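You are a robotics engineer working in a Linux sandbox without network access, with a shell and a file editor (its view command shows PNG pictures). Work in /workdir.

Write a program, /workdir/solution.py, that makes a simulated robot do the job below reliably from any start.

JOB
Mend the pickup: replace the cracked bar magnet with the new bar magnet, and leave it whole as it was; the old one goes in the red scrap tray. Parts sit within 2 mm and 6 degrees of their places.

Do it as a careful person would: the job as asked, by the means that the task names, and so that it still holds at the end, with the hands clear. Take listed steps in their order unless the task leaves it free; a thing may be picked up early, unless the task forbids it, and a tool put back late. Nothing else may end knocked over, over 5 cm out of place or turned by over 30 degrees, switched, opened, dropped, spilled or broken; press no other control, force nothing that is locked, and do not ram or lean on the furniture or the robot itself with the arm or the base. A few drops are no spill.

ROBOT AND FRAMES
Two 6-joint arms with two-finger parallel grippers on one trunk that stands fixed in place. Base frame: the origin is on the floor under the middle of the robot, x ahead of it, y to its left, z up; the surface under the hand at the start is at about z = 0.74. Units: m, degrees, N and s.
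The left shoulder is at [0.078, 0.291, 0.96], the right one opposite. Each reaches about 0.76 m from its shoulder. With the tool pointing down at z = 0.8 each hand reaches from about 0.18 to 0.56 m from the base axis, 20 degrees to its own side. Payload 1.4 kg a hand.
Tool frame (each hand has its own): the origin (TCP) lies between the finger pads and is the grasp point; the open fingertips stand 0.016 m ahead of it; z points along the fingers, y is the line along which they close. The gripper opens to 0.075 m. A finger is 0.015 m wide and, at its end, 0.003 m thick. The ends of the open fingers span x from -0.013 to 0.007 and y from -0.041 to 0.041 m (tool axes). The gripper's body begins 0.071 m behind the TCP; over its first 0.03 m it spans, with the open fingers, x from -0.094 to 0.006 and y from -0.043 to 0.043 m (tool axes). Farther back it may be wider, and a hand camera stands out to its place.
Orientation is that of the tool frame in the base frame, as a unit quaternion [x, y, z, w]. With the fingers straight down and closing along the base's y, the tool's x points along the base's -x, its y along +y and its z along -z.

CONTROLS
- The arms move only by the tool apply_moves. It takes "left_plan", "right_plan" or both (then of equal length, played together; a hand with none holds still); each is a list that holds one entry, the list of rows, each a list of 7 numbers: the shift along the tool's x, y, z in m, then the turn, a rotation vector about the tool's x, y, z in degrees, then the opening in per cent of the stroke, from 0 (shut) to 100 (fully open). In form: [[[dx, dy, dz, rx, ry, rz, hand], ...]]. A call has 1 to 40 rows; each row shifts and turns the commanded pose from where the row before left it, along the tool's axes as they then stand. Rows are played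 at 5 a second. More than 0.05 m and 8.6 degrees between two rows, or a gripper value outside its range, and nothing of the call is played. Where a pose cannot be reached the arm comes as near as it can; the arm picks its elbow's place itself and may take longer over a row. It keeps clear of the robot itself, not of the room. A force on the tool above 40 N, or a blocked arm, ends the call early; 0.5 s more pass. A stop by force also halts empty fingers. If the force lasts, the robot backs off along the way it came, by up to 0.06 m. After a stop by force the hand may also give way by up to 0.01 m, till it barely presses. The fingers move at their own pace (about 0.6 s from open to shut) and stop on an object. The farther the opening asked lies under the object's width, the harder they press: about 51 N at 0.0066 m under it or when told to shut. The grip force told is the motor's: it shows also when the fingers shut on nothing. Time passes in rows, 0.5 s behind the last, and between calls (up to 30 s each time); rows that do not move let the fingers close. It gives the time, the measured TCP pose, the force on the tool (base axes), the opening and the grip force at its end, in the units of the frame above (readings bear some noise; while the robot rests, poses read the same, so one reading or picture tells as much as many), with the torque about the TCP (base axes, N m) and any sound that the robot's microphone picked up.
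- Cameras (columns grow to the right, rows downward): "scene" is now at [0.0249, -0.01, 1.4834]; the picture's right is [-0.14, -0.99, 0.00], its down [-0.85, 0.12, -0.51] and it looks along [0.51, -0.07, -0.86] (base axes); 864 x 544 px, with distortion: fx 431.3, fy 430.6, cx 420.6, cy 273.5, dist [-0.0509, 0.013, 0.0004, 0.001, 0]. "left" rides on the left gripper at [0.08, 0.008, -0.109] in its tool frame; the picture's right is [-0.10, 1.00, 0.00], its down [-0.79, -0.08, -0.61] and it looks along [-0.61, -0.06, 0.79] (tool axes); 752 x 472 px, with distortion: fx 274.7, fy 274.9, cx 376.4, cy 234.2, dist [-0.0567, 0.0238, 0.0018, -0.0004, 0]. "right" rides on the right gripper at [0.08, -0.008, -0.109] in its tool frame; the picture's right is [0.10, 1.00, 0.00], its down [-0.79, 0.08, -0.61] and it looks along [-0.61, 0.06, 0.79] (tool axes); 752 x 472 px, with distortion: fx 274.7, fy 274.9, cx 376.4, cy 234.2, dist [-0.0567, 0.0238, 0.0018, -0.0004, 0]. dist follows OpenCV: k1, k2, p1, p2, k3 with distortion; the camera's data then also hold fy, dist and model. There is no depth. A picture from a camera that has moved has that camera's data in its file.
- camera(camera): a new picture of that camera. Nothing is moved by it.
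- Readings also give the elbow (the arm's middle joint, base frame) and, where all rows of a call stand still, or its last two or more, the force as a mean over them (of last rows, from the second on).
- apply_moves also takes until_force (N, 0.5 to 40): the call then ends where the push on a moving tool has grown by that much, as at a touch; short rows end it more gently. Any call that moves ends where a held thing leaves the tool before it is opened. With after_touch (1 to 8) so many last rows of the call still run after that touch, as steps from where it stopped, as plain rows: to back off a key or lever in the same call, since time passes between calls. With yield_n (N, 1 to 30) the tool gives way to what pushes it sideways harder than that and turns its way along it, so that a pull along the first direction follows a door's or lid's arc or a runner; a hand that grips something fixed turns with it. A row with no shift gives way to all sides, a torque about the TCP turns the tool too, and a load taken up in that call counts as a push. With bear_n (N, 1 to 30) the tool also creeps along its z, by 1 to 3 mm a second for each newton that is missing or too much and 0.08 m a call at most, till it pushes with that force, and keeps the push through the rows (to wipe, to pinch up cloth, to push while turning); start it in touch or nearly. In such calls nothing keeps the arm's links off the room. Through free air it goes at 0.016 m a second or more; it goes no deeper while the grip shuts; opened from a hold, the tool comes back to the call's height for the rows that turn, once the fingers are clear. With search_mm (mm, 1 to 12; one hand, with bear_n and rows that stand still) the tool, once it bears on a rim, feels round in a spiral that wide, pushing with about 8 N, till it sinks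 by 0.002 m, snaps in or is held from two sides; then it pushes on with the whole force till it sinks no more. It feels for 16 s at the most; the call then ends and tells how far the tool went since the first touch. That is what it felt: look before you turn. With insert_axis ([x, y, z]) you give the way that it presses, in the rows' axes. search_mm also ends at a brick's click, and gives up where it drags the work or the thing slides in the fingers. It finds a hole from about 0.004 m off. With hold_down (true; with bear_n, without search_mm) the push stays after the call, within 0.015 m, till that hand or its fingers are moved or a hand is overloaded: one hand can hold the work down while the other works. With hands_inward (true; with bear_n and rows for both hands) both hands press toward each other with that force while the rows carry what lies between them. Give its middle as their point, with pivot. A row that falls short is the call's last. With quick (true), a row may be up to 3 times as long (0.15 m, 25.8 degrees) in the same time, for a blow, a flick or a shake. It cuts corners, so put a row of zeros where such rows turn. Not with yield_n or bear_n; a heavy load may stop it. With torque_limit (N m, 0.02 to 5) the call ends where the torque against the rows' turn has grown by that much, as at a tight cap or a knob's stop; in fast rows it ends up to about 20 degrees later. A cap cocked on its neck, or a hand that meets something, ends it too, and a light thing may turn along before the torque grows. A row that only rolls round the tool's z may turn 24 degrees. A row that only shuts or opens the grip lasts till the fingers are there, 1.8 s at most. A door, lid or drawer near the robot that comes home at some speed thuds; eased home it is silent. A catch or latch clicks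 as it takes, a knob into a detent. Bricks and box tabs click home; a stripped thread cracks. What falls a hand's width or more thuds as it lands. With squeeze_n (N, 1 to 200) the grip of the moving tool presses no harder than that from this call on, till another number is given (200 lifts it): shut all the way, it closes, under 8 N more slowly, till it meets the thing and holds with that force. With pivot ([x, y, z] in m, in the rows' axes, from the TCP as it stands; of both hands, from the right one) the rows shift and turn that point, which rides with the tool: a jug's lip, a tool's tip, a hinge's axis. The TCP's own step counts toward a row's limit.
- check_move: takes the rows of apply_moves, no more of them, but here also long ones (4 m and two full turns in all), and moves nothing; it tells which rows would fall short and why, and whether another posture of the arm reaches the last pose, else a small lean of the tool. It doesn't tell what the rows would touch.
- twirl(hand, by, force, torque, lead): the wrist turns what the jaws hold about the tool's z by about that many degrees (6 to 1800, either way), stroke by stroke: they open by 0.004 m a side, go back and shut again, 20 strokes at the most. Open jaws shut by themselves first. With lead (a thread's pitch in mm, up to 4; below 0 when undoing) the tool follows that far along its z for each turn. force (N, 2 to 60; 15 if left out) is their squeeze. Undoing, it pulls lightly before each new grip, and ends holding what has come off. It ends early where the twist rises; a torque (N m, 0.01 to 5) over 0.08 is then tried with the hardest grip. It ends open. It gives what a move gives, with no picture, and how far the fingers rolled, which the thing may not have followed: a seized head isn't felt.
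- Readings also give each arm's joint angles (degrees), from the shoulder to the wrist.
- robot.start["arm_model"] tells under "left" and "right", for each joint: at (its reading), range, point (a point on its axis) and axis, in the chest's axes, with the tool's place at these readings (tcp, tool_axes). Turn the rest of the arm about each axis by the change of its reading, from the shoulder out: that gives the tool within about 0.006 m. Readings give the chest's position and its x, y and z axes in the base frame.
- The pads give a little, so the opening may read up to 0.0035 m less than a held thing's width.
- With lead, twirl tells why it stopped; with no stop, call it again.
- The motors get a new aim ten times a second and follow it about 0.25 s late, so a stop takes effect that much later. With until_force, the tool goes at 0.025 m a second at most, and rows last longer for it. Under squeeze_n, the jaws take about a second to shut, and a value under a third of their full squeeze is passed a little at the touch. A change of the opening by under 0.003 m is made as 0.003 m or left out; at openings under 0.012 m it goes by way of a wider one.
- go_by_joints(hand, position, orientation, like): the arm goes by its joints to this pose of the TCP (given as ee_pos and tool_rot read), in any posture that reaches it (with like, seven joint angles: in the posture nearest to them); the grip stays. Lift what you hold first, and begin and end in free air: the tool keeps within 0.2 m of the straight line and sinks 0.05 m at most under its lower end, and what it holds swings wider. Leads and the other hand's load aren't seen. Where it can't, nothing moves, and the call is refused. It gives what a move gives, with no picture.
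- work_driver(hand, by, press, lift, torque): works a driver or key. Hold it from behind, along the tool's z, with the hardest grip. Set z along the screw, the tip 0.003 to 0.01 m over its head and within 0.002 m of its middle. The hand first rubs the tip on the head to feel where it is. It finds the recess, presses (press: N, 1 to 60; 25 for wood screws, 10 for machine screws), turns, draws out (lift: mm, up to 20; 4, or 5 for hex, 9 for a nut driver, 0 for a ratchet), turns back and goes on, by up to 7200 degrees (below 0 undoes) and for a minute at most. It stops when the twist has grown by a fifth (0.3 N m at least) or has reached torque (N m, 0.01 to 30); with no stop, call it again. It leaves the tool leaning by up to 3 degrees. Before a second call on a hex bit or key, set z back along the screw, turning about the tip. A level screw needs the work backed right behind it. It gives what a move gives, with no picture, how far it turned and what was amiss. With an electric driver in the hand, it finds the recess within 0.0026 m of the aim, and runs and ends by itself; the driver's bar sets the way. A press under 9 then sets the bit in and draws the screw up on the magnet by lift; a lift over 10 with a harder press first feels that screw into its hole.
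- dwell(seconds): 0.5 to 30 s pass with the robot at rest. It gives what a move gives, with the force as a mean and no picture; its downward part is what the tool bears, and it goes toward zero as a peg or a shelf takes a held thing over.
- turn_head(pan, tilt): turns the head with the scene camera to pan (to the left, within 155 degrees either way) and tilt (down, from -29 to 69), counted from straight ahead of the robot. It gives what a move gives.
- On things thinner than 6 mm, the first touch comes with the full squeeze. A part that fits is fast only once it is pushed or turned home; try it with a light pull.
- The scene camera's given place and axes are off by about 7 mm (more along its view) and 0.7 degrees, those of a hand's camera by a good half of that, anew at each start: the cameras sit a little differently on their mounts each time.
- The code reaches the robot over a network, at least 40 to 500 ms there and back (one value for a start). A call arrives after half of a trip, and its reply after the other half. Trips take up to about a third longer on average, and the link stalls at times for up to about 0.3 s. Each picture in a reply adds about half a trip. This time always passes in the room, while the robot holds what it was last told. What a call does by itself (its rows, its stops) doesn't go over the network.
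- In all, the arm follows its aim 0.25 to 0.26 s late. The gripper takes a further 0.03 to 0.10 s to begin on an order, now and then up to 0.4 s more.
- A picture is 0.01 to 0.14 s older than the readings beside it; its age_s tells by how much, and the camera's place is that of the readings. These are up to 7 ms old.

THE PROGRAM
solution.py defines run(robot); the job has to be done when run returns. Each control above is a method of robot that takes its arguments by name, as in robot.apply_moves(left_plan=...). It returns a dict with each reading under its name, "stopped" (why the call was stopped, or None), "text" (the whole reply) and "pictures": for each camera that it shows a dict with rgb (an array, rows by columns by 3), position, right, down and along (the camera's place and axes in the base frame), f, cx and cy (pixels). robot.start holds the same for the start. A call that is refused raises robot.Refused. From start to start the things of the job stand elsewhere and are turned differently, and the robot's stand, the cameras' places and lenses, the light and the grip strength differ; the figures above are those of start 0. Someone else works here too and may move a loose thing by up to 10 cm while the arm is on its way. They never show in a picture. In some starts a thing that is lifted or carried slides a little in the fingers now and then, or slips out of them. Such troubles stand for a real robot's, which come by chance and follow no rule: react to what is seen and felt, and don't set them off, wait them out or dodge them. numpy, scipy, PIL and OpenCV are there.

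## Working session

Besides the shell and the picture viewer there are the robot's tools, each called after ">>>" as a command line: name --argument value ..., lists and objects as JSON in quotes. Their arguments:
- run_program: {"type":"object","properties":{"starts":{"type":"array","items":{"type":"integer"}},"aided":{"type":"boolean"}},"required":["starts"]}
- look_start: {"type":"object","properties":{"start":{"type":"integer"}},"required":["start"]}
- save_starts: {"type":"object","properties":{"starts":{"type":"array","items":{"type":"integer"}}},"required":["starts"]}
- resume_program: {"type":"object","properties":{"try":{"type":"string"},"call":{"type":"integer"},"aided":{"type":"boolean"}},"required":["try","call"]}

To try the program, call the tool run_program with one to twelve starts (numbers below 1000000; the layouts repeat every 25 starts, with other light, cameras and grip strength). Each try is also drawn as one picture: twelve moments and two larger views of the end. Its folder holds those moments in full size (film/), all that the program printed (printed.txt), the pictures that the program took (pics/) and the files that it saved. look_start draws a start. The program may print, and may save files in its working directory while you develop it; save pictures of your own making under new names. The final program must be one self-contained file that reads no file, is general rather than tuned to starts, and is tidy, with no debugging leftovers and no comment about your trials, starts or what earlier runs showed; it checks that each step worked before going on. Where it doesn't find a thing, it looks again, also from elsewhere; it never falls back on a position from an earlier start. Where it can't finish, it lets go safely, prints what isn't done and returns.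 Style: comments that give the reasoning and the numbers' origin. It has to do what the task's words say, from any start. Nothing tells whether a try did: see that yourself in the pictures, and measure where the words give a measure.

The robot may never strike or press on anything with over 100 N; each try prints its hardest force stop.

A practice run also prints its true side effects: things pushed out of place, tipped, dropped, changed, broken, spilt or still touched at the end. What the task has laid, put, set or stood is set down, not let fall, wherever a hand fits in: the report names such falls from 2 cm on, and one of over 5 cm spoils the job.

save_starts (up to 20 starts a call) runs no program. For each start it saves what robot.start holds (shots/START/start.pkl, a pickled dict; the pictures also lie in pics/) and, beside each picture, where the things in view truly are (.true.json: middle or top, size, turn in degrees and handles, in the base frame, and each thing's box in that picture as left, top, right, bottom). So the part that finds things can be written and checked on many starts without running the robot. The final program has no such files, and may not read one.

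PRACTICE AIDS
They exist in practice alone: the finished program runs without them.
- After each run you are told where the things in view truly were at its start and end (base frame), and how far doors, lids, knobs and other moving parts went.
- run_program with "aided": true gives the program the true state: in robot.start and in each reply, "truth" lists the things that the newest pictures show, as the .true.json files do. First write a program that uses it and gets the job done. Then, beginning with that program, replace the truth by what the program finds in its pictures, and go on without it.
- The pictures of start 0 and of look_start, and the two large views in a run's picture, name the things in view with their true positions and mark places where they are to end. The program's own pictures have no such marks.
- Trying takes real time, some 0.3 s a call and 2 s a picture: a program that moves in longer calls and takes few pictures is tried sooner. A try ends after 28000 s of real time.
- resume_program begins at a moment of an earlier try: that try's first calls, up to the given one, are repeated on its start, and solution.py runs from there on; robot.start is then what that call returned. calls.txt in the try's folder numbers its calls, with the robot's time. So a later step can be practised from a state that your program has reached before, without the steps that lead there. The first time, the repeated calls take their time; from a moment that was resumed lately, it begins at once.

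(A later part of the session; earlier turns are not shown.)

```bash
cd /workdir; sed -n 291,530p src/g_job.py; cat dev/hook.py; cat dev/fake.py; cat dev/sub.py; cat sm.sh lg.sh lf.sh
```

```text
        offset = twist(grasp.pose @ inv(arm.pose) @ bench.place[name]) * grasp.free
        doubt = grasp.slide * (2, 2, 1, 1, 1, 1)
        if grounded:  # the fingertips tell its height better than a picture would
            offset[2], doubt[2] = 0, 0.1 * MM
        pose = arm.pose @ inv(grasp.pose) @ frame(offset[:3], offset[3:])
        if name in bench.seated:
            bench.seated.remove(name)
            self.snapped = False
        else:
            pose = arm.look().locate(grasp.looks, pose, doubt, 40)[0]
        self.held = name, grasp, inv(arm.pose) @ pose
        # Straight up until the part is over the pins, 44 mm high; from the table, just off it.
        arm.retreat(np.array([0, 0, max(0.02, (TABLE + 0.06 - pose[2, 3]) * bench.over("pickup", pose))]))
        self.see_held(arm)

    def drag(self, name, press, shift):
        """Pull a part out of a tight corner, with the shut fingers pressed on its top."""
        arm, bench = press.arm, self.bench
        self.reach_for(name, press)
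        bench.place[name] = shift @ bench.place[name]
        self.doubt(name)
        arm.lag = arm.aim - arm.angles  # so that it goes on pressing
        arm.move(shift @ arm.pose, contact=True)
        self.back_off(arm, 0.04)

    # ------------------------------------------------------------ putting down

    def let_go(self):
        name, grasp, hold = self.held
        arm = grasp.arm
        arm.relax()
        self.bench.place[name] = levelled(arm.pose @ hold)
        arm.set_opening(grasp.opening)
        self.held = None
        self.back_off(arm, grasp.shape.size[2] + 0.02)

    def lay_down(self, goal):
        """Set the held part down on the table or in the tray; from a tilted goal it comes to lie the other way up."""
        name, grasp, _ = self.held
        arm, bench, scrap = grasp.arm, self.bench, self.bench.over("tray", goal)
        if scrap:
            within = inv(bench.place["tray"]) @ goal
            self.approach(arm, raised(goal, 0.045) @ inv(self.held[2]))
            self.sight(arm, self.see_held(arm), "tray", FAR)
            goal = bench.place["tray"] @ within
            arm.move(raised(goal, 0.02) @ inv(self.held[2]))
        else:
            self.travel(arm, raised(goal, 0.02) @ inv(self.held[2]))
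            self.see_held(arm)
        tool = goal @ inv(self.held[2])
        arm.poise(tool, raised(tool, 0.01))
        if not arm.sink(tool, 8 * MM, 0.025):
            raise Trouble(f"nothing bears the {name}")
        if goal[2, 2] < 0:
            self.lean_over(arm, goal)
        self.let_go()
        if goal[2, 2] < 0.99:
            return self.doubt(name)
        bench.place[name][2, 3] = goal[2, 3]
        self.sight(arm, arm.look(), name, FAR)
        if scrap and bench.over("tray", bench.place[name]):
            del bench.place[name]

    def lean_over(self, arm, goal):
        """Lay a part that stands on its end down toward the hand; it swivels between the loosened pads."""
        _, grasp, hold = self.held
        start, corners = arm.pose, apply(arm.pose @ hold, grasp.shape.corners)
        foot, pads = corners[corners[:, 2].argmin()], apply(start, np.array([0, 0, 8 * MM]))
        axis = np.cross((0, 0, 1), goal[:3, 2])
        axis /= norm(axis)
        way = [arm.angles]
        for share in np.linspace(0.1, 1, 10):
            # The hand rises by half the angle meanwhile, which keeps the gripper's body off the table.
            swing, rise = (frame(turn=axis * share * angle) for angle in (STEEP - 4 * DEG, -STEEP / 2))
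            pose = frame(foot + apply(swing, pads - foot)) @ rise @ frame(-pads) @ start
            way.append(arm.solve(arm.corrected(pose, -1), way[-1]))
            if way[-1] is None:
                raise Trouble(f"the {arm.hand} arm does not reach far enough to turn the part over")
        arm.set_opening(0, squeeze_n=3)
        arm.follow(way[1:], contact=True)

    def insert(self, seat):
        """Lower the held part into its seat in the pickup."""
        name, grasp, _ = self.held
        arm, bench = grasp.arm, self.bench
        # How high over its seat a part first meets what guides it: the spacers, the pins, the bobbin.
        entry = {MAGNET: 4.5 * MM, BOBBIN: 8 * MM, COVER: 18.6 * MM}[grasp.shape]
        # How likely the part fits at each spot round where it seems to; the hold is known least lengthwise.
        spots = np.mgrid[-4:4.1:0.2, -4:4.1:0.2].transpose(1, 2, 0) * MM
        chance = (1 + ((spots / (0.9 * MM, 0.5 * MM)) ** 2).sum(2) / 3) ** -2.5

        def look(doubt=NEAR):
            self.sight(arm, self.see_held(arm, doubt is NEAR), "pickup", doubt)
            spot = spots.reshape(-1, 2)[cv2.GaussianBlur(chance, (0, 0), 3).argmax()]
            return seat @ frame((*spot, 0)) @ inv(self.held[2])

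        self.approach(arm, raised(seat, entry + 0.035) @ inv(self.held[2]))
        for _ in range(8):
            arm.sink(self.steer(arm, look, look(FAR), entry, 0.6 * MM), entry, 0.015)
            picture = arm.look()
            picture.in_front.append((grasp.shape, arm.pose @ self.held[2], 1.5 * MM))
            self.sight(arm, picture, "pickup", NEAR)
            landed = (inv(seat) @ arm.pose @ self.held[2])[:3, 3]
            if landed[2] < (2 if grasp.shape is MAGNET else 4) * MM and (name != "cover" or self.press_home(arm)):
                break
            chance *= 1 - 0.85 * np.exp(-(norm(spots - landed[:2], axis=2) / (0.8 * MM)) ** 4)
            arm.move(raised(arm.pose, entry + 0.028 - landed[2]))
        else:
            raise Trouble(f"the {name} does not go into its seat")
        self.let_go()
        bench.seated.append(name)
        bench.place[name] = seat
        picture = arm.look()
        self.sight(arm, picture, "pickup", 2 * NEAR)
        if self.seen_in_seat(Survey(picture), name) < 0.42:
            self.doubt(name)

    def press_home(self, arm):
        """Push the cover down ever harder; returns whether it was heard to snap on."""
        for force in 14, 18, 22, 26, 30:  # push fits take up to 30 N
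            arm.bear(force, squeeze_n=2 * SQUEEZE)
            self.snapped = "snap" in arm.reply["text"]
            if self.snapped:
                break
        arm.bear(1, squeeze_n=SQUEEZE)  # in the harder grip the cover's walls would pinch the bobbin
        return self.snapped

    # ------------------------------------------------------------ the order of work

    def next_move(self):
        """The part to move next and where to, or None when all is done."""
        bench, seated = self.bench, self.bench.seated
        in_the_way = [name for name in bench.loose() if bench.askew(name) or name == CRACKED]
        if in_the_way or seated != WHOLE[:len(seated)]:
            name = (in_the_way or seated)[-1]
            return name, "tray" if name == CRACKED else "table"
        if seated == WHOLE:
            return None if self.snapped else ("cover", "pickup")
        name = WHOLE[len(seated)]
        return name, "pickup" if bench.way[name] == UPRIGHT else "upright"

    def transfer(self, name, target):
        plan = self.bench.plan(name, target)
        if plan is None:
            return self.drag(name, *self.bench.plan_drag(name))
        grasp, goal = plan
        try:
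            self.pick(name, grasp)
        except Trouble:
            self.bench.failures[grasp] += 1
            raise
        if self.bench.in_seat(name, goal):
            self.insert(goal)
        else:
            self.lay_down(goal)

    def begin(self):
        """Take the arms aside, survey the table, and learn from the first pictures how the hands stand."""
        pictures = [Picture(self.robot.start["pictures"][arm.hand], arm.pose @ arm.mount) for arm in self.arms]
        starts = [arm.reading for arm in self.arms]
        for arm in self.arms:
            arm.follow([arm.reach(self.aside(arm))])
        self.survey()
        shape, place = self.bench.shape("pickup"), self.bench.place["pickup"]
        for arm, picture, start in zip(self.arms, pictures, starts):
            picture.in_front = [(fingers(arm.opening), start, 2 * MM)]
            pose, match = picture.locate(shape, place, spread(20, 20, 20, 3.5, 3.5, 3.5), 120)
            if match > 0.6:
                arm.learn_pose(place @ inv(pose) @ start, start)

    def take_stock(self):
        """Empty the hands, take them aside and look over the table anew."""
        if self.held:
            name, grasp, hold = self.held
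            grasp.arm.play([grasp.arm.aim] * 4)  # time for empty fingers to shut
            self.bench.place[name] = levelled(grasp.arm.pose @ hold)
            if abs(grasp.arm.opening - grasp.width) > 4.5 * MM:
                self.held = None
                self.doubt(name)
            elif plan := self.bench.plan(name, "table", grasp):
                self.lay_down(plan[1])
            else:
                self.release()
        for arm in self.arms:
            if arm.pose[2, 3] < TABLE + 0.08:
                arm.set_opening(arm.opening + 4 * MM)
                self.back_off(arm, TABLE + 0.1 - arm.pose[2, 3])
        self.withdraw()
        self.survey()

    def release(self):
        """Lower the held part where it is until something bears it, and let it go."""
        name, grasp, _ = self.held
        grasp.arm.sink(grasp.arm.pose, 2 * MM, grasp.arm.pose[2, 3] - TABLE)
        self.let_go()
        self.doubt(name)

    def work(self):
        """Go on until a last look finds nothing left to do, or until there has been too much trouble."""
        first, troubles, checked = self.begin, [], False
        for _ in range(50):  # a job without mishaps takes about ten rounds
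            try:
                if first:
                    first()
                    first = None
                elif self.unsure:
                    self.inspect(next(iter(self.unsure)))
                elif move := self.next_move():
                    checked = False
                    self.transfer(*move)
                elif not checked:
                    first, checked = self.take_stock, True
                else:
                    return print("Done: the new magnet is in the pickup, and the cracked one is in the scrap tray.")
            except (Trouble, self.robot.Refused) as trouble:
                troubles.append(str(trouble))
                first = self.take_stock
                if len(troubles) > 12:
                    break
        self.give_up(troubles)

    def give_up(self, troubles):
        bench = self.bench
        with suppress(Trouble, self.robot.Refused):
            if self.held:
                self.release()
            self.withdraw()
        undone = {"the cracked magnet is not in the scrap tray": CRACKED in [*bench.place, *bench.seated],
                  "the new magnet is not in the pickup": NEW not in bench.seated,
                  "the pickup is not put together again": not self.snapped or bench.seated != WHOLE}
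        print("Not finished:", "; ".join([text for text in undone if undone[text]] + troubles[-1:]))


def run(robot):
    Job(robot).work()


# ======== development hook
import pickle as _pk, traceback as _tb, time as _time
_F=open('log.txt','w');_FITS=[];_TR={};_S=dict(n=0,t=0,pic=None)
def _v(x): return ' '.join('%5.1f'%v for v in x)
def _md(M): return _v(twist(M)/spread(1,1,1,1,1,1))
def _say(*a): print('%3d %5.0f'%(_S['n'],_S['t']),*a,file=_F,flush=True)
def _nm(sh):
    for n,s in [*THINGS.items(),*((n.split()[-1]+('','/side','/down')[k],p) for n,v in PARTS.items() for k,p in enumerate(v)),('heldcover',HELD_COVER),('tray',TRAY_OUTLINE),('board',BARE_BOARD)]:
        if s is sh: return n
    return 'P%d'%{15:0,16:1,17:2,24:3}.get(len(sh.pieces),9) if abs(sh.size[0]-.07)<1e-4 else 'fingers'
class _Robot:
    def __init__(s,r): s.r=r;s.start=r.start;s.Refused=r.Refused
    def __getattr__(s,k):
        f=getattr(s.r,k)
        def g(**kw):
            try:o=f(**kw)
            except s.Refused as e:_S['n']+=1;_say('TROUBLE REFUSED',k,str(e)[:200]);print(_S['n'],'REFUSED');raise
            _S['n']+=1;_S['t']=o.get('t',_S['t'])
            if k=='camera':_S['pic']='%03d_%s'%(_S['n'],kw['camera'])
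            if k=='camera' and o.get('truth'):
                T=o['truth'];T=T['things'] if isinstance(T,dict) else T
                _S['truth']={t['name']:t for t in T if 'centre' in t};_TR[_S['n']]=_S['truth']
            for l in o['text'].split('\n'):
                if l.startswith('heard') or 'leant' in l or 'reach' in l or 'short' in l:_say('   ',l)
            if o.get('stopped'):_say('    STOP',o['stopped'],o['left_ee_pos'],o['right_ee_pos'])
            return o
        return g
def _true(name):
    t=_S.get('truth',{}).get({NEW:'new bar magnet',CRACKED:'cracked bar magnet','bobbin':'wound bobbin','cover':'pickup cover'}[name])
    if not t:return ''
    return 'TRUE %.1f %.1f z %.1f yaw %.1f tilt %.1f'%(*np.multiply(t['centre'],1000)-(0,0,740),t['yaw'],t['tilt'])
_loc=Picture.locate
def _locate(s,shape,expected,doubt,*a):
    r=_loc(s,shape,expected,doubt,*a)
    if s.size[0]<800 and _S.get('quiet')!=1:
        _say('      see %-7s %.2f'%(_nm(shape),r[1]),_md(inv(expected)@r[0]))
    _FITS.append((_S['pic'],_nm(shape),expected,r[0],r[1],s.pose,[(x.pieces,p,m) for x,p,m in s.in_front],shape.pieces if _nm(shape)=='fingers' else None))
    return r
Picture.locate=_locate
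def _wrap(cls,k,show):
    f=getattr(cls,k)
    def g(s,*a,**kw):
        t=show(s,*a,**kw)
        if t:_say(t)
        return f(s,*a,**kw)
    setattr(cls,k,g)
def _after(cls,k,show):
    f=getattr(cls,k)
    def g(s,*a,**kw):
        r=f(s,*a,**kw);_say(show(s,r,*a,**kw));return r
    setattr(cls,k,g)
def _mv(k):
    f=getattr(Arm,k)
    def g(s,goal,*a,**kw):
        p=s.pose;n=_S.get('mv',0);f(s,goal,*a,**kw);q=s.pose
        if _S.get('mv',0)!=n:return
        _S['mv']=n+1
        _say('    %-5s'%k,_v(1000*(goal-p)[:3,3]),'|',_v(twist(goal@inv(p))[3:]/DEG),' left',_v(1000*(goal-q)[:3,3]),'|',_v(twist(goal@inv(q))[3:]/DEG),' F',_v(s.reply[s.hand+'_wrist_force']))
    setattr(Arm,k,g)
_mv('move');_mv('nudge')
_sh=Job.see_held
def _see_held(J,arm,*a):
    h=J.held[2];q=_S.get('quiet');_S['quiet']=1
    try:r=_sh(J,arm,*a)
    finally:_S['quiet']=q
    if np.abs(twist(inv(h)@J.held[2])/spread(.6,.6,.6,1.5,1.5,1.5)).max()>1:_say('      SLID',_md(inv(h)@J.held[2]),'%.2f'%_FITS[-1][4],_true(J.held[0]))
    return r
Job.see_held=_see_held
_wrap(Job,'pick',lambda s,n,g:f'PICK {n} {g.arm.hand} lean {g.lean/DEG:.0f} ends {g.by_ends} off {g.offset/MM:.0f} way {s.bench.way[n]} at {_md(s.bench.place[n])}')
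_wrap(Job,'lay_down',lambda s,g:f'LAY {_md(g)}')
_wrap(Job,'insert',lambda s,g:'INSERT')
_wrap(Job,'travel',lambda s,a,g:f'  travel {a.hand} err {_md(a.error)}')
_sg=Job.sight
def _sight(J,arm,p,n,d):
    import sys
    _sg(J,arm,p,n,d)
    f=sys._getframe(1)
    if f.f_code.co_name=='insert' and J.held:_say(f'  LANDED {_md(inv(f.f_locals["seat"])@arm.pose@J.held[2])} {_true(J.held[0])}')
Job.sight=_sight
def _quiet(cls,k):
    f=getattr(cls,k)
    def g(*a):
        q=_S.get('quiet');_S['quiet']=1
        try:return f(*a)
        finally:_S['quiet']=q
    setattr(cls,k,g)
_quiet(Job,'make_out');_quiet(Job,'seen_in_seat')
_after(Job,'make_out',lambda s,r,p,n:f'MADE OUT {n} merit {r[0]:.2f} way {r[1]} {_md(r[2])} {_true(n)}')
_after(Job,'seen_in_seat',lambda s,r,p,n:f'  in seat {n} {r:.2f}')
_wrap(Job,'drag',lambda s,n,g,sh:f'DRAG {n} {g.arm.hand} lean {g.lean/DEG:.0f} by {_md(sh)}')
_wrap(Job,'lean_over',lambda s,a,g:'LEAN OVER')
_wrap(Job,'inspect',lambda s,n:f'INSPECT {n} {_md(s.bench.place[n])}')
_wrap(Job,'transfer',lambda s,n,t:f'TRANSFER {n} -> {t}')
_st=Job.steer
def _steer(arm,look,goal,entry,aside):
    o=[]
    def lk():
        q=_S.get('quiet');_S['quiet']=1
        try:g=look()
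        finally:_S['quiet']=q
        gate=raised(g,entry);h=arm.pose[2,3]-gate[2,3];d=(arm.pose-arm.slanted(gate,h))[:2,3]/MM;u=g[:2,3]-arm.pivots[0,:2];u/=norm(u)
        o.append('%.1f %.1f h%.0f y%.1f'%(d@u,u[0]*d[1]-u[1]*d[0],h/MM,twist(arm.pose@inv(g))[5]/DEG));_S['g']=g;return g
    try:return _st(arm,lk,goal,entry,aside)
    finally:_say('  steer',' | '.join(o),' m%.2f'%_FITS[-1][4],'tilt',_v(twist(arm.pose@inv(_S['g']))[3:5]/DEG),'elbow %.0f'%arm.angles[2])
Job.steer=staticmethod(_steer)
_after(Job,'survey',lambda s,r:'ODD '+'; '.join(n+' '+_true(n) for n in (NEW,CRACKED,'bobbin','cover') if _true(n) and not _true(n).endswith('tilt 0.0')))
_after(Job,'survey',lambda s,r:'SURVEY '+'; '.join('%s %.0f %.0f %.0f'%(n,*1000*p[:2,3],heading(p)/DEG) for n,p in s.bench.place.items()))
_after(Arm,'set_opening',lambda s,r,o,**k:'  grip %.1f -> %.1f'%(1000*o,1000*s.opening))
_ti=Trouble.__init__
def _tinit(s,*a): _ti(s,*a);_say('TROUBLE',*a);print(_S['n'],str(a[0])[:30],str(a[0])[55:75])
Trouble.__init__=_tinit
def _enc(J,x):
    if isinstance(x,Grasp):return ('G',J.arms.index(x.arm),[(n,k) for n,v in PARTS.items() for k,p in enumerate(v) if p is x.shape][0],grasps(x.arm,x.shape,False).index(x))
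    if isinstance(x,tuple):return ('T',*[_enc(J,v) for v in x])
    return x
def _dec(J,x):
    if isinstance(x,tuple):return grasps(J.arms[x[1]],PARTS[x[2][0]][x[2][1]],False)[x[3]] if x[0]=='G' else tuple(_dec(J,v) for v in x[1:])
    return x
_ST={}
def _saver(k):
    f=getattr(Job,k)
    def g(J,*a):
        _ST.setdefault(_S['n'],_pk.dumps(dict(fn=k,args=_enc(J,a),job={n:_enc(J,v) for n,v in J.__dict__.items() if n not in('robot','arms','bench')},arms=[{n:v for n,v in A.__dict__.items() if n not in('robot','reply')} for A in J.arms],bench={n:(v.astype(np.float16) if n=='room' and v is not None else v) for n,v in J.bench.__dict__.items() if n not in('arms','failures')})))
        return f(J,*a)
    setattr(Job,k,g)
for _k in('transfer','insert','lay_down','take_stock','inspect'):_saver(_k)
def _restore(robot):
    import base64,zlib
    D=_pk.loads(zlib.decompress(base64.b64decode(_RESUME)));J=Job.__new__(Job);J.robot=robot;J.arms=[]
    for d in D['arms']:
        A=Arm.__new__(Arm);A.__dict__.update(d);A.robot=robot;A.reply=robot.start;J.arms.append(A)
    J.bench=Bench(J.arms);J.bench.__dict__.update(D['bench']);J.bench.room=J.bench.room.astype(np.float32)
    J.__dict__.update({n:_dec(J,v) for n,v in D['job'].items()});_S['n']=_CALL
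    return J,D['fn'],_dec(J,D['args'])
def _resumed(robot):
    J,fn,a=_restore(robot)
    try:getattr(J,fn)(*a)
    except Trouble:
        if not _GO_ON:return
        Job.begin=Job.take_stock;return J.work()
    if _GO_ON:Job.begin=lambda s:0;J.work()
_RESUME=None
_run=run
def run(robot):
    try: (_resumed if _RESUME else _run)(_Robot(robot))
    except Exception as e:
        _F.write(_tb.format_exc());print('EXC',repr(e))
    finally:
        _say('END cpu %.0f'%_time.process_time());_pk.dump(_FITS,open('fits.pkl','wb'));_F.close();_pk.dump(_TR,open('truth.pkl','wb'))
        import zlib;_pk.dump({k:zlib.compress(v) for k,v in _ST.items()},open('states.pkl','wb'))

# ---- dev: drop the held part on the way (open the fingers), as a stand-in for a slip
_FK=dict(n=0,at=None,d=None,rng=None,J=None,seen=set())
_pick0=Job.pick
def _pick1(J,name,grasp):
    _FK['at']=None;_pick0(J,name,grasp)
    if _FK['rng'] is None:_FK['rng']=np.random.default_rng(int(abs(J.robot.start['left_ee_pos'][0]*1e4+J.robot.start['pictures']['scene']['f']*1e3))+_SEED)
    key=(name,J.bench.over('pickup',J.bench.place[name]))
    if key not in _FK['seen'] and _FK['rng'].random()<_PROB(*key):
        _FK.update(at=grasp.arm.reading[:2,3].copy(),d=_FK['rng'].uniform(*_DIST),J=J)
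    _FK['seen'].add(key)
Job.pick=_pick1
_play0=Arm.play
def _play1(A,aims,**kw):
    if _FK['at'] is not None and _FK['J'].held and not kw:
        far=[k for k,q in enumerate(aims) if norm(A.forward(q)[0][:2,3]-_FK['at'])>_FK['d']]
        if far:
            k=far[0];aims=aims[:k+2];_FK['at']=None;name,g,_=_FK['J'].held
            poses=[A.forward(q)[0] for q in [A.aim,*aims]]
            rows=[[*(twist(inv(a)@b)/(1,1,1,DEG,DEG,DEG)).tolist(),A.grip if i<k-1 else (g.width+.008)/.075*100] for i,(a,b) in enumerate(zip(poses,poses[1:]))]
            A.read(A.robot.apply_moves(**{A.hand+'_plan':[rows+[[0]*6+[rows[-1][6]]]*2+[[0]*7]*3]}));A.aim=aims[-1].copy()
            _say('FAKE SLIP',name,'%.0f'%(1000*_FK['d']));_FK['n']+=1
            raise Trouble('the held thing left the tool (fake)')
    _play0(A,aims,**kw)
Arm.play=_play1
_SEED=0;_PROB=lambda name,seated:1.0*seated;_DIST=(.02,.08)
def sub(f,a,b):
    f='/workdir/'+f;s=open(f).read();assert s.count(a)==1,(f,a,s.count(a));open(f,'w').write(s.replace(a,b))
A,B,C,D,E,F,G=['src/'+n for n in 'a_geom.py b_shapes.py c_pic.py d_arm.py e_survey.py f_bench.py g_job.py'.split()]
# sm.sh run-number : one block per start
for d in $(ls -d runs/$1_* | sort -t t -k3 -n); do echo "== $d"; grep -a 'PICK\|LANDED\|heard\|TROUBLE\|Error' $d/log.txt | python3 -c "
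import sys,re
o=''
for l in sys.stdin:
    w=l.split()
    if 'PICK' in l:o+=' |%s %s %s'%(w[0],w[3][:3],'r' if ' right ' in l else '')
    elif 'LANDED' in l:o+=' [%s,%s,%s]'%tuple(w[3:6])
    elif 'heard' in l:o+=' '+w[-1].upper()
    else:o+=' !'+w[0]
print(o)"; done
# lg.sh [run-glob] [from-line] : compact log
r=${1:-$(ls -d runs/* | tail -1 | cut -d/ -f2)}
grep -v 'move \|nudge \|travel \|grip ' runs/$r/log.txt | grep -v '  see ' | sed 's/\.0 / /g;s/  */ /g' | tail -n +${2:-1} | cut -c1-230
# lf.sh run : log from the first trouble on, compact
for r in "$@"; do echo "=== $r"; sh lg.sh $r | grep -v 'steer\|SURVEY\|ODD \|in seat\|INSERT\|TRANSFER\|heard\|LANDED\|SLID\|(fake)\|STOP' | sed 's/ends False//;s/off 0 //;s/ -0 / 0 /g;s/ 740 0 0 / /;s/ 740 0 -0 / /;s/cracked magnet/crk/;s/new magnet/new/' | sed -n '/FAKE\|TROUBLE/,$p' | cut -c1-120; done
```

```bash
cd /workdir; sh sm.sh 052; sh sm.sh 051;  sh sm.sh 050; sh lf.sh 052_start17 | head -70
```

```text
== runs/052_start6
 |4 cov  POP |35 bob  |62 cra  |89 cra r |122 new  !140 |149 new  [-0.1,0.2,0.0] |182 bob  [0.6,-0.4,-0.8] |215 cov  [-0.0,-0.4,1.1] SNAP
== runs/052_start7
 |4 cov  POP |35 bob  |64 cra r |97 new  [-0.0,-0.7,-0.3] |135 bob  [0.4,0.6,-0.1] |175 cov  [1.0,1.5,1.2] [0.3,0.6,1.0] SNAP
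== runs/052_start8
 |4 cov  POP !25 |32 bob  |63 cra r |94 new  !115 |129 new  |157 new  [-1.9,-1.5,7.5] [-1.3,-1.0,8.9] [-1.1,-2.5,9.1] [-1.0,-2.2,7.9] [-1.4,-2.4,8.6] [-1.7,-3.7,8.3] [-2.4,-3.5,8.5] !306 |327 new  [1.3,1.6,6.8] [0.8,2.5,8.7] [0.4,2.1,7.6] [1.0,1.3,8.8] [2.0,1.0,7.9] !483 |504 new  [-0.5,0.0,-0.2] |542 bob  !562 |578 bob  [0.1,0.7,0.0] |614 cov r !624 |634 cov  |665 cov r |697 cov r [-0.2,0.4,1.1] SNAP
== runs/052_start9
 |4 cov  POP |37 bob  !55 |64 cra  !81 |93 cra r |121 new r |148 new  [-0.4,0.6,-0.8] |180 bob  |208 bob r |243 bob  [0.5,-0.0,0.1] |279 cov  [0.1,0.4,1.0] SNAP
== runs/052_start11
 |4 cov  POP |37 bob  |66 cra  |94 cra r !118 |125 cra r |151 cra r |177 new  [0.2,0.3,-0.5] |209 bob  [-0.0,-0.6,-0.0] |247 cov  !266 |273 cov  [0.3,0.7,0.7] SNAP
== runs/052_start17
 |4 cov  POP |35 bob  |62 cra  !79 |97 cra  !110 |127 cra  !140 |157 cra  !170 |187 cra  !200 |208 cra  !221 |229 cra  !242 |250 cra  !263 |277 cra  !290 |298 cra  !311 |325 cra  !338 |355 cra  !370 |384 cra  !398
== runs/052_start22
 |4 cov  POP |37 bob  !42 |45 bob  |79 cra  |110 cra r |140 new r |167 new  [1.8,0.4,0.7] |205 bob  [-0.2,0.9,0.3] |240 cov  !261 |268 cov  [-0.3,0.4,1.8] SNAP
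== runs/052_start23
 |4 cov  POP |38 bob  |65 cra  |90 cra r |120 new  [0.2,0.3,0.4] |164 bob  [1.2,3.8,7.6] [0.1,0.8,-0.4] |214 cov  !235
== runs/051_start0
 |4 cov  POP !25 |32 bob  |61 cra r |91 new  !95 |103 new  [-0.4,-0.4,0.2] |136 bob  [-0.5,-0.1,0.0] |173 cov  |202 cov r |236 cov r !256 |265 cov  [0.3,-0.1,1.0] SNAP
== runs/051_start1
 |4 cov  POP |35 bob  |63 cra  !80 |97 cra  |124 cra r |154 new  [-0.0,0.0,-0.1] |190 bob  [-0.1,-0.7,-0.1] |225 cov  [0.0,0.4,1.1] SNAP
== runs/051_start2
 |4 cov  POP |37 bob  !52 |59 cra  |83 cra r |114 new  [0.3,0.5,0.2] |147 bob  |172 bob r !194 !196 !196 !196 !196 !196 !196 !196 !196 !196 !196 !196 !196
== runs/051_start3
 |4 cov  POP !26 |33 bob  |61 cra  |91 cra r |121 new  [-0.5,-0.3,-0.1] |159 bob  !177 |184 bob  |213 bob  |244 bob  [-0.0,0.7,0.1] |296 cov  [-0.1,-0.6,1.0] SNAP
== runs/051_start4
 |4 cov  POP |36 bob  !51 |58 cra  |81 cra r |111 new  [-0.1,0.5,-0.2] |167 bob  !187 |195 bob  |222 bob r !242 |249 bob r |281 bob  [-0.0,-0.4,0.0] |319 cov  [-0.1,0.3,1.4] SNAP
== runs/051_start5
 |4 cov  POP |36 bob  !51 |58 cra  |84 cra r |114 new  [-0.2,0.5,0.2] |150 bob  |176 bob r |209 bob  [-0.5,0.8,-0.3] |243 cov  [0.1,0.3,0.9] SNAP
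== runs/051_start21
 |4 cov  POP |36 bob  |63 cra  !80 |122 cra r |153 new  [-0.2,0.5,0.1] |183 bob  [-0.4,0.6,0.4] |215 cov  [-0.5,0.3,1.0] SNAP
== runs/051_start24
 |4 cov  POP |37 bob  |64 cra  !81 |90 cra  !93 |98 cra r !101 |109 cra  !112 |120 cra  !123 |131 cra  !134 |142 cra  !145 |153 cra  !156 |164 cra  !175 |228 cra r |260 new  [0.6,-0.3,-0.2] |293 bob  [-0.2,0.2,-0.1] |332 cov  !351 |358 cov  [0.2,-0.0,0.7] SNAP
== runs/050_start43
 |4 cov  POP |35 bob  |63 cra  |93 cra r |125 new r |155 new  [0.3,0.4,-0.0] |192 bob  [1.0,-0.2,-1.5] |229 cov  [0.1,0.5,0.5] SNAP
== runs/050_start55
 |4 cov  POP |36 bob  |70 cra  |98 cra r |129 new  [-0.5,0.1,-0.4] |163 bob  [0.5,-0.2,-0.2] |199 cov  [-1.7,-1.6,1.1] SNAP
== runs/050_start57
 |4 cov  POP |38 bob  |66 cra r |102 new r [-0.2,0.5,0.0] |140 bob  [-0.1,-0.5,-0.4] |176 cov  [-0.2,-0.2,0.9] SNAP
== runs/050_start61
 |4 cov  POP |37 bob  |65 cra  |96 cra r |130 new  [0.4,-0.5,-0.4] |166 bob  [0.9,0.4,-0.2] |201 cov  [-0.4,0.1,0.8] SNAP
== runs/050_start62
 |4 cov  POP |37 bob  |72 cra  |100 cra r |131 new  [-0.0,-0.4,0.0] |172 bob  [0.7,-0.2,-1.4] |213 cov  [0.1,0.2,1.3] SNAP
== runs/050_start63
 |4 cov  POP |39 bob  |73 cra  |99 cra r !114 !115 !116 !117 !118 !119 !120 !121 !122 !123 !124 !125 !126
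== runs/050_start64
 |4 cov  POP |40 bob  |68 cra  |96 cra r |128 new  [0.2,-0.1,-0.2] |164 bob  [1.0,0.2,-0.0] |207 cov  [-0.4,0.2,0.8] SNAP
== runs/050_start65
 |4 cov  POP |36 bob  |64 cra  |91 cra r |121 new  [0.2,0.6,0.2] |162 bob  [-0.4,0.2,-0.2] !209 !219 !229 !242 !252 |268 bob  |298 bob  [0.4,0.5,-0.2] |332 cov  [0.2,0.4,0.3] SNAP
== runs/050_start66
 |4 cov  POP |36 bob  |64 cra  |91 cra r |121 new  [0.0,0.3,-0.2] |163 bob  [0.4,-0.2,-1.4] |199 cov  [-0.3,0.5,0.8] SNAP
== runs/050_start67
 |4 cov  POP |35 bob  |66 cra  |94 cra r |128 new r |156 new  [0.3,-0.0,-0.3] |196 bob  [0.0,0.8,-0.1] |233 cov  [-0.2,0.1,0.7] SNAP
== runs/050_start68
 |4 cov  POP |37 bob  |66 cra  |94 cra r |126 new r |151 new  [0.0,0.3,-0.4] |187 bob  [-0.0,0.7,-0.3] |221 cov  [-0.1,0.2,0.9] SNAP |267 cra r |311 cra r
== runs/050_start69
 |4 cov  POP |37 bob  |73 cra r |106 new  [-0.2,-0.1,0.1] |142 bob  [1.1,0.0,-1.4] !180 !186 !192 !198 !204 !210 !216 !222 !228 !234 !240 !246 !252
=== 052_start17
 79 177 FAKE SLIP crk 11
 85 190 INSPECT crk 469.1 180.9 -82.1
 88 205 MADE OUT crk merit 0.41 way 0 485.2 186.8 769.5 0 0 -89.9 TRUE 495 180 z 36 yaw -95 tilt 90.0
 91 211 MADE OUT crk merit 0.48 way 0 485.2 186.8 769.5 0 0 -89.9 TRUE 495 180 z 36 yaw -95 tilt 90.0
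 94 222 MADE OUT crk merit 0.51 way 0 485.2 186.8 769.5 0 0 -89.9 TRUE 495 180 z 36 yaw -95 tilt 90.0
 97 229 MADE OUT crk merit 0.46 way 0 485.2 186.8 769.5 0 0 -89.9 TRUE 495 180 z 36 yaw -95 tilt 90.0
 97 229 PICK crk left lean 10  way 0 at 485.2 186.8 769.5 0 0 -89.9
110 270 TROUBLE the fingers missed the crk
115 282 INSPECT crk 485.2 186.8 769.5 0 0 -89.9
118 298 MADE OUT crk merit 0.47 way 0 485.2 186.8 769.5 0 0 -89.9 TRUE 493 180 z 36 yaw -89 tilt 90.0
121 305 MADE OUT crk merit 0.48 way 0 485.2 186.8 769.5 0 0 -89.9 TRUE 493 180 z 36 yaw -89 tilt 90.0
124 316 MADE OUT crk merit 0.56 way 0 485.2 186.8 769.5 0 0 -89.9 TRUE 493 180 z 36 yaw -89 tilt 90.0
127 323 MADE OUT crk merit 0.55 way 0 485.2 186.8 769.5 0 0 -89.9 TRUE 493 180 z 36 yaw -89 tilt 90.0
127 323 PICK crk left lean 35  way 0 at 485.2 186.8 769.5 0 0 -89.9
140 362 TROUBLE the fingers missed the crk
145 374 INSPECT crk 485.2 186.8 769.5 0 0 -89.9
148 389 MADE OUT crk merit 0.57 way 0 485.2 186.8 769.5 0 0 -89.9 TRUE 493 180 z 36 yaw -90 tilt 90.0
151 396 MADE OUT crk merit 0.52 way 0 485.2 186.8 769.5 0 0 -89.9 TRUE 493 180 z 36 yaw -90 tilt 90.0
154 407 MADE OUT crk merit 0.59 way 0 485.2 186.8 769.5 0 0 -89.9 TRUE 493 180 z 36 yaw -90 tilt 90.0
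157 414 MADE OUT crk merit 0.54 way 0 485.2 186.8 769.5 0 0 -89.9 TRUE 493 180 z 36 yaw -90 tilt 90.0
157 414 PICK crk left lean 15  way 0 at 485.2 186.8 769.5 0 0 -89.9
170 453 TROUBLE the fingers missed the crk
175 465 INSPECT crk 485.2 186.8 769.5 0 0 -89.9
178 479 MADE OUT crk merit 0.43 way 0 485.2 186.8 769.5 0 0 -89.9 TRUE 496 180 z 36 yaw -89 tilt 90.0
181 486 MADE OUT crk merit 0.51 way 0 485.2 186.8 769.5 0 0 -89.9 TRUE 496 180 z 36 yaw -89 tilt 90.0
184 497 MADE OUT crk merit 0.56 way 0 485.2 186.8 769.5 0 0 -89.9 TRUE 496 180 z 36 yaw -89 tilt 90.0
187 503 MADE OUT crk merit 0.55 way 0 485.2 186.8 769.5 0 0 -89.9 TRUE 496 180 z 36 yaw -89 tilt 90.0
187 503 PICK crk left lean 30  way 0 at 485.2 186.8 769.5 0 0 -89.9
200 542 TROUBLE the fingers missed the crk
205 554 INSPECT crk 485.2 186.8 769.5 0 0 -89.9
208 569 MADE OUT crk merit 0.62 way 0 485.2 186.8 769.5 0 0 -89.9 TRUE 495 179 z 36 yaw -90 tilt 90.0
208 569 PICK crk left lean 10  way 0 at 485.2 186.8 769.5 0 0 -89.9
221 612 TROUBLE the fingers missed the crk
226 625 INSPECT crk 485.2 186.8 769.5 0 0 -89.9
229 640 MADE OUT crk merit 0.75 way 0 485.2 186.8 769.5 0 0 -89.9 TRUE 494 179 z 36 yaw -90 tilt 90.0
229 640 PICK crk left lean 20  way 0 at 485.2 186.8 769.5 0 0 -89.9
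242 685 TROUBLE the fingers missed the crk
247 697 INSPECT crk 485.2 186.8 769.5 0 0 -89.9
250 712 MADE OUT crk merit 0.65 way 0 485.2 186.8 769.5 0 0 -89.9 TRUE 494 179 z 36 yaw -90 tilt 90.0
250 712 PICK crk left lean 10  way 0 at 485.2 186.8 769.5 0 0 -89.9
263 757 TROUBLE the fingers missed the crk
268 770 INSPECT crk 485.2 186.8 769.5 0 0 -89.9
271 785 MADE OUT crk merit 0.58 way 0 485.2 186.8 769.5 0 0 -89.9 TRUE 493 179 z 36 yaw -90 tilt 90.0
274 792 MADE OUT crk merit 0.55 way 0 485.2 186.8 769.5 0 0 -89.9 TRUE 493 179 z 36 yaw -90 tilt 90.0
277 803 MADE OUT crk merit 0.65 way 0 485.2 186.8 769.5 0 0 -89.9 TRUE 493 179 z 36 yaw -90 tilt 90.0
277 803 PICK crk left lean 35  way 0 at 485.2 186.8 769.5 0 0 -89.9
290 843 TROUBLE the fingers missed the crk
295 856 INSPECT crk 485.2 186.8 769.5 0 0 -89.9
298 870 MADE OUT crk merit 0.62 way 0 485.2 186.8 769.5 0 0 -89.9 TRUE 494 179 z 36 yaw -90 tilt 90.0
298 870 PICK crk left lean 30  way 0 at 485.2 186.8 769.5 0 0 -89.9
311 914 TROUBLE the fingers missed the crk
316 926 INSPECT crk 485.2 186.8 769.5 0 0 -89.9
319 941 MADE OUT crk merit 0.51 way 0 485.2 186.8 769.5 0 0 -89.9 TRUE 492 179 z 36 yaw -88 tilt 90.0
322 947 MADE OUT crk merit 0.52 way 0 485.2 186.8 769.5 0 0 -89.9 TRUE 492 179 z 36 yaw -88 tilt 90.0
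325 958 MADE OUT crk merit 0.60 way 0 485.2 186.8 769.5 0 0 -89.9 TRUE 492 179 z 36 yaw -88 tilt 90.0
325 958 PICK crk left lean 15  way 0 at 485.2 186.8 769.5 0 0 -89.9
338 997 TROUBLE the fingers missed the crk
343 1009 INSPECT crk 485.2 186.8 769.5 0 0 -89.9
346 1023 MADE OUT crk merit 0.55 way 0 485.2 186.8 769.5 0 0 -89.9 TRUE 497 180 z 36 yaw -90 tilt 90.0
349 1030 MADE OUT crk merit 0.54 way 0 485.2 186.8 769.5 0 0 -89.9 TRUE 497 180 z 36 yaw -90 tilt 90.0
352 1042 MADE OUT crk merit 0.38 way 0 485.2 186.8 769.5 0 0 -89.9 TRUE 497 180 z 36 yaw -90 tilt 90.0
355 1049 MADE OUT crk merit 0.43 way 0 485.2 186.8 769.5 0 0 -89.9 TRUE 497 180 z 36 yaw -90 tilt 90.0
355 1049 PICK crk left lean 25  way 0 at 485.2 186.8 769.5 0 0 -89.9
370 1091 TROUBLE the fingers missed the crk
375 1103 INSPECT crk 485.2 186.8 769.5 0 0 -89.9
378 1118 MADE OUT crk merit 0.55 way 0 560 203.2 751.6 -37.9 32.4 -92.3 TRUE 494 179 z 36 yaw -89 tilt 90.0
381 1124 MADE OUT crk merit 0.49 way 0 485.2 186.8 769.5 0 0 -89.9 TRUE 494 179 z 36 yaw -89 tilt 90.0
384 1135 MADE OUT crk merit 0.63 way 0 485.2 186.8 769.5 0 0 -89.9 TRUE 494 179 z 36 yaw -89 tilt 90.0
384 1135 PICK crk left lean 15  way 0 at 485.2 186.8 769.5 0 0 -89.9
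```

```bash
cd /workdir; cat dev/c3.py; cat dev/c2.py; cat dev/st.py; cat dev/ov.py; ls runs | tail -30; df -h . | tail -1
```

```text
exec(open('/workdir/dev/dd.py').read())
R={}
for e in drops():
    P=getpic(e,'hand');hand='left' if 'left' in e['hand'][0] else 'right'
    P.in_front=[(fingers(.075),P.pose@inv(np.load(f'dev/mount{e["s"]}{hand}.npy')),.8*MM)]
    J=Job.__new__(Job);J.bench=Bench([]);J.bench.place['pickup']=e['pk'];V=Survey(P);N=['cover','bobbin',CRACKED]
    R.setdefault('absent '+N[e['k']],[]).append(J.seen_in_seat(V,N[e['k']]))
    if e['k']<2:R.setdefault('present '+N[e['k']+1],[]).append(J.seen_in_seat(V,N[e['k']+1]))
for n,v in R.items():print(n,np.sort(v))
exec(open('/workdir/dev/dd.py').read().replace("PICKUP[2-k]","pickup(*[CRACKED,'bobbin'][:2-k])"))
ims=[];sel=[int(a) for a in sys.argv[1:]];D=drops()
for i,e in enumerate(D):
    if sel and i not in sel:continue
    P=getpic(e,'hand');t0=time.time()
    hand='left' if 'left' in e['hand'][0] else 'right'
    P.in_front=[(fingers(.075),P.pose@inv(np.load(f'dev/mount{e["s"]}{hand}.npy')),.8*MM)]
    B=Bench([]);B.seated=[CRACKED,'bobbin'][:2-e['k']];B.place['pickup']=e['pk'];name=['cover','bobbin',CRACKED][e['k']]
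    N={'red scrap tray':'tray','magnet rest':'rest','new bar magnet':NEW,'pickup leaflet':'leaflet'}
    B.place.update({N[n]:flat(*t['centre'][:2],t['yaw']*DEG) for n,t in e['T'].items() if n in N})
    if 'leaflet' in B.place:B.place['leaflet']=B.place['leaflet']@frame((0,-.0765,0))
    d=os.path.dirname(e['hand'][0])[:-5];n=int([l for l in open(d+'/log.txt',errors='ignore') if ' DROP ' in l][e['k']].split()[0]);TT=pickle.load(open(d+'/truth.pkl','rb'))[n]
    for n,tn in [('cover','pickup cover'),('bobbin','wound bobbin')][:e['k']]+[(NEW,'new bar magnet')]:
        if tn in TT:t=TT[tn];B.place[n]=flat(*t['centre'][:2],t['yaw']*DEG);B.way[n]=int(t['tilt']==90)
    B.place[name]=flat(*e['c'][:2],0)
    J=Job.__new__(Job);J.bench=B
    m,way,M=J.make_out(P,name)
    if M is None:print(i,'none');continue
    sh=PARTS[name][way];c=apply(M,np.array([0,0,sh.size[2]/2]));tilt=np.arccos(M[2,2])/DEG
    print(i,e['s'],'cbm'[e['k']],'%.2f'%m,'d',(1000*(c-e['c'])).round().astype(int),'yaw %.0f'%((heading(M)/DEG-e['yaw']+90)%180-90),'way %d tilt %.0f/%.0f'%(way,tilt,e['tilt']),'%.0fs'%(time.time()-t0),flush=True)
    u,v=P.project(np.eye(4),e['c'][None])[0].astype(int).clip([90,90],[660,380])
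    ims.append(draw(P,[(sh,M)],(u-90,v-90,u+90,v+90),2,str(i)))
if sel:sheet(ims,4)
exec(open('/workdir/dev/u.py').read())
import zlib
def state(run,call):
    D=pickle.loads(zlib.decompress(pickle.load(open(f'/workdir/runs/{run}/states.pkl','rb'))[call]));arms=[]
    for d in D['arms']:A=Arm.__new__(Arm);A.__dict__.update(d);arms.append(A)
    B=Bench(arms);B.__dict__.update(D['bench']);B.room=B.room.astype(np.float32);return arms,B
# ov.py run cols zoom call[:crop]...
exec(open('/workdir/dev/u.py').read())
def load(run):
    run=glob.glob(f'/workdir/runs/{run}')[0];F=pickle.load(open(run+'/fits.pkl','rb'))
    calls=[int(l.split()[0]) for l in open(run+'/calls.txt') if 'camera' in l]
    files=[f for f in sorted(glob.glob(run+'/pics/*.png'),key=lambda f:int(os.path.basename(f).split('_')[0])) if '/000_' not in f]
    return F,dict(zip(calls[::-1],files[::-1]))
SH={'board':BARE_BOARD,'heldcover':HELD_COVER,**THINGS,**{n.split()[-1]+('','/side','/down')[k]:p for n,v in PARTS.items() for k,p in enumerate(v)},**{f'P{k}':pickup(*WHOLE[:k]) for k in range(4)}}
def pic_of(f,file):
    p=Picture(loadpic(file),f[5]);p.in_front=[(Shape(x),P,m) for x,P,m in f[6]];return p
if __name__=='__main__':
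    F,files=load(sys.argv[1]);ims=[];z=float(sys.argv[3])
    for a in sys.argv[4:]:
        c,*cr=a.split(':');c=int(c);cr=tuple(map(int,cr[0].split(','))) if cr else (235,40,515,320)
        fs=[f for f in F if f[0] and int(f[0].split('_')[0])==c]
        p=Picture(loadpic(files[c]));im=draw(p,[],cr,z,f'{c} '+' '.join('%s %.2f'%(f[1],f[4]) for f in fs))
        for k,f in enumerate(fs[:3]):
            p=pic_of(f,files[c]);B=SH[f[1]] if f[7] is None else Shape(f[7]);it=[(B,f[3])]
            L=[p.project(f[3],p.visible_edges(B,f[3])[0])]
            if k==0 and p.in_front and p.size[0]<800:
                B,P,_=p.in_front[0];keep=p.in_front;p.in_front=[];L.append(p.project(P,p.visible_edges(B,P)[0]))
            for j,U in enumerate(L):
                for u in (U-cr[:2]+.5)*z-.5:
                    if np.abs(u).max()<1e4: cv2.circle(im,(int(u[0]*16),int(u[1]*16)),13,(255,255,0) if j else [(255,0,255),(0,255,0),(0,0,255)][k%3],-1,cv2.LINE_AA,4)
        ims.append(im)
    sheet(ims,int(sys.argv[2]))
049_start60
049_start74
050_start43
050_start55
050_start57
050_start61
050_start62
050_start63
050_start64
050_start65
050_start66
050_start67
050_start68
050_start69
051_start0
051_start1
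051_start2
051_start21
051_start24
051_start3
051_start4
051_start5
052_start11
052_start17
052_start22
052_start23
052_start6
052_start7
052_start8
052_start9
/dev/vda        252G  6.1G   76G   8% /
```

```bash
cd /workdir; cat dev/u.py; python3 dev/ov.py 052_start17 4 1.6 88 91 94 97 229 208 118 124
```

```text
import sys,glob,json,pickle,time,os
import numpy as np,cv2
np.set_printoptions(precision=2,suppress=True,linewidth=220,formatter={'float':lambda x:'%6.2f'%x})
for f in sorted(glob.glob('/workdir/src/*.py')): exec(compile(open(f).read(),f,'exec'))
def loadpic(f):
    d=json.load(open(f[:-4]+'.json'));d['rgb']=cv2.imread(f)[:,:,::-1].copy();return d
def draw(pic,items,crop=(215,0,535,280),z=3,txt=''):
    im=cv2.resize(np.clip(pic.rgb[crop[1]:crop[3],crop[0]:crop[2]],0,255).astype(np.uint8),None,fx=z,fy=z,interpolation=cv2.INTER_CUBIC)
    for k,(B,M) in enumerate(items):
        for u in (pic.project(M,pic.visible_edges(B,M)[0])-crop[:2]+.5)*z-.5:
            if np.abs(u).max()<1e4: cv2.circle(im,(int(u[0]*16),int(u[1]*16)),13,[(255,0,255),(0,255,0),(0,0,255),(255,255,0)][k%4],-1,cv2.LINE_AA,4)
    cv2.putText(im,txt,(4,14),0,.5,(255,255,255),1)
    return im
def sheet(ims,cols,f='/workdir/pics/m1.png'):
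    h=max(m.shape[0] for m in ims);w=max(m.shape[1] for m in ims);W=np.zeros((h*((len(ims)+cols-1)//cols),w*cols,3),np.uint8)
    for i,m in enumerate(ims):W[i//cols*h:i//cols*h+m.shape[0],i%cols*w:i%cols*w+m.shape[1]]=m
    cv2.imwrite(f,W[:,:,::-1])
def mmdeg(M): return twist(M)/spread(1,1,1,1,1,1)
S10=[1,2,7,8,11,13,17,19,21,22,23,24]
def toolpose(e):
    M=np.eye(4);M[:3,:3]=e[5];M[:3,3]=e[4];return M
def calibrate(D,keys,groups,reaches,lam=.1,verbose=True):
    """groups: list of dict(pose, expected, doubt, views=[(pic, make(D)->Shape, cachekey)])"""
    x0=np.array([D[k] for k in keys],float);x=x0.copy();nx=len(x);lam=np.array([lam.get(k,.1) if isinstance(lam,dict) else lam for k in keys])
    for r in reaches:
        D={**D,**dict(zip(keys,x))};cache={};H=np.zeros((nx+6*len(groups),)*2);g=np.zeros(len(H));E=[]
        for j,G in enumerate(groups):
            M=G['pose'];s=slice(nx+6*j,nx+6*j+6)
            for p,mk,ck in G['views']:
                if ck not in cache:
                    B=mk(D);dP=[]
                    for k in keys:
                        for h in(-.003,.003):
                            B2=mk({**D,k:D[k]+h})
                            if len(B2.points)==len(B.points):dP.append((B2.points-B.points)/h);break
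                        else: dP.append(0*B.points)
                    cache[ck]=B,np.array(dP),{tuple(q):i for i,q in enumerate(B.points)}
                B,dP,ix=cache[ck];P,A=p.visible_edges(B,M)
                if len(P)<15:continue
                i=[ix[tuple(q)] for q in P];u,n=p.edge_normals(M,P,A);q,w=p.nearest_edges(u,n,r);f=lambda M,X:((p.project(M,X)-q)*n).sum(1);e=f(M,P)
                J=np.array([(f(M,P+.01*dP[a][i])-e)/.01 for a in range(nx)]+[(f(M@frame(d[:3],d[3:]),P)-e)/1e-5 for d in np.eye(6)*1e-5]).T
                W=w/(1+(e/(.3*r))**2);id_=np.r_[np.arange(nx),np.arange(s.start,s.stop)]
                H[np.ix_(id_,id_)]+=J.T@(J*W[:,None]);g[id_]+=J.T@(W*e);E+=list(e[w>.5])
            H[s,s]+=np.diag(G['doubt']**-2);g[s]+=twist(inv(G['expected'])@M)*G['doubt']**-2
        H[:nx,:nx]+=np.diag(lam);g[:nx]+=lam*(x-x0);d=-np.linalg.solve(H,g);x=x+d[:nx]
        for j,G in enumerate(groups):G['pose']=G['pose']@frame(d[nx+6*j:][:3],d[nx+6*j+3:][:3])
    if verbose:print({k:round(float(v),2) for k,v in zip(keys,x)},round(float(np.median(np.abs(E))),3))
    return {**D,**dict(zip(keys,x))}
def truth(s):
    T={}
    for k in (s%25,s%25+25):
        for f in glob.glob(f'/workdir/shots/{k}/pics/*.true.json'):
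            for t in json.load(open(f))['things']:
                if 'centre' in t: T[t['name']]=t
    return T
```

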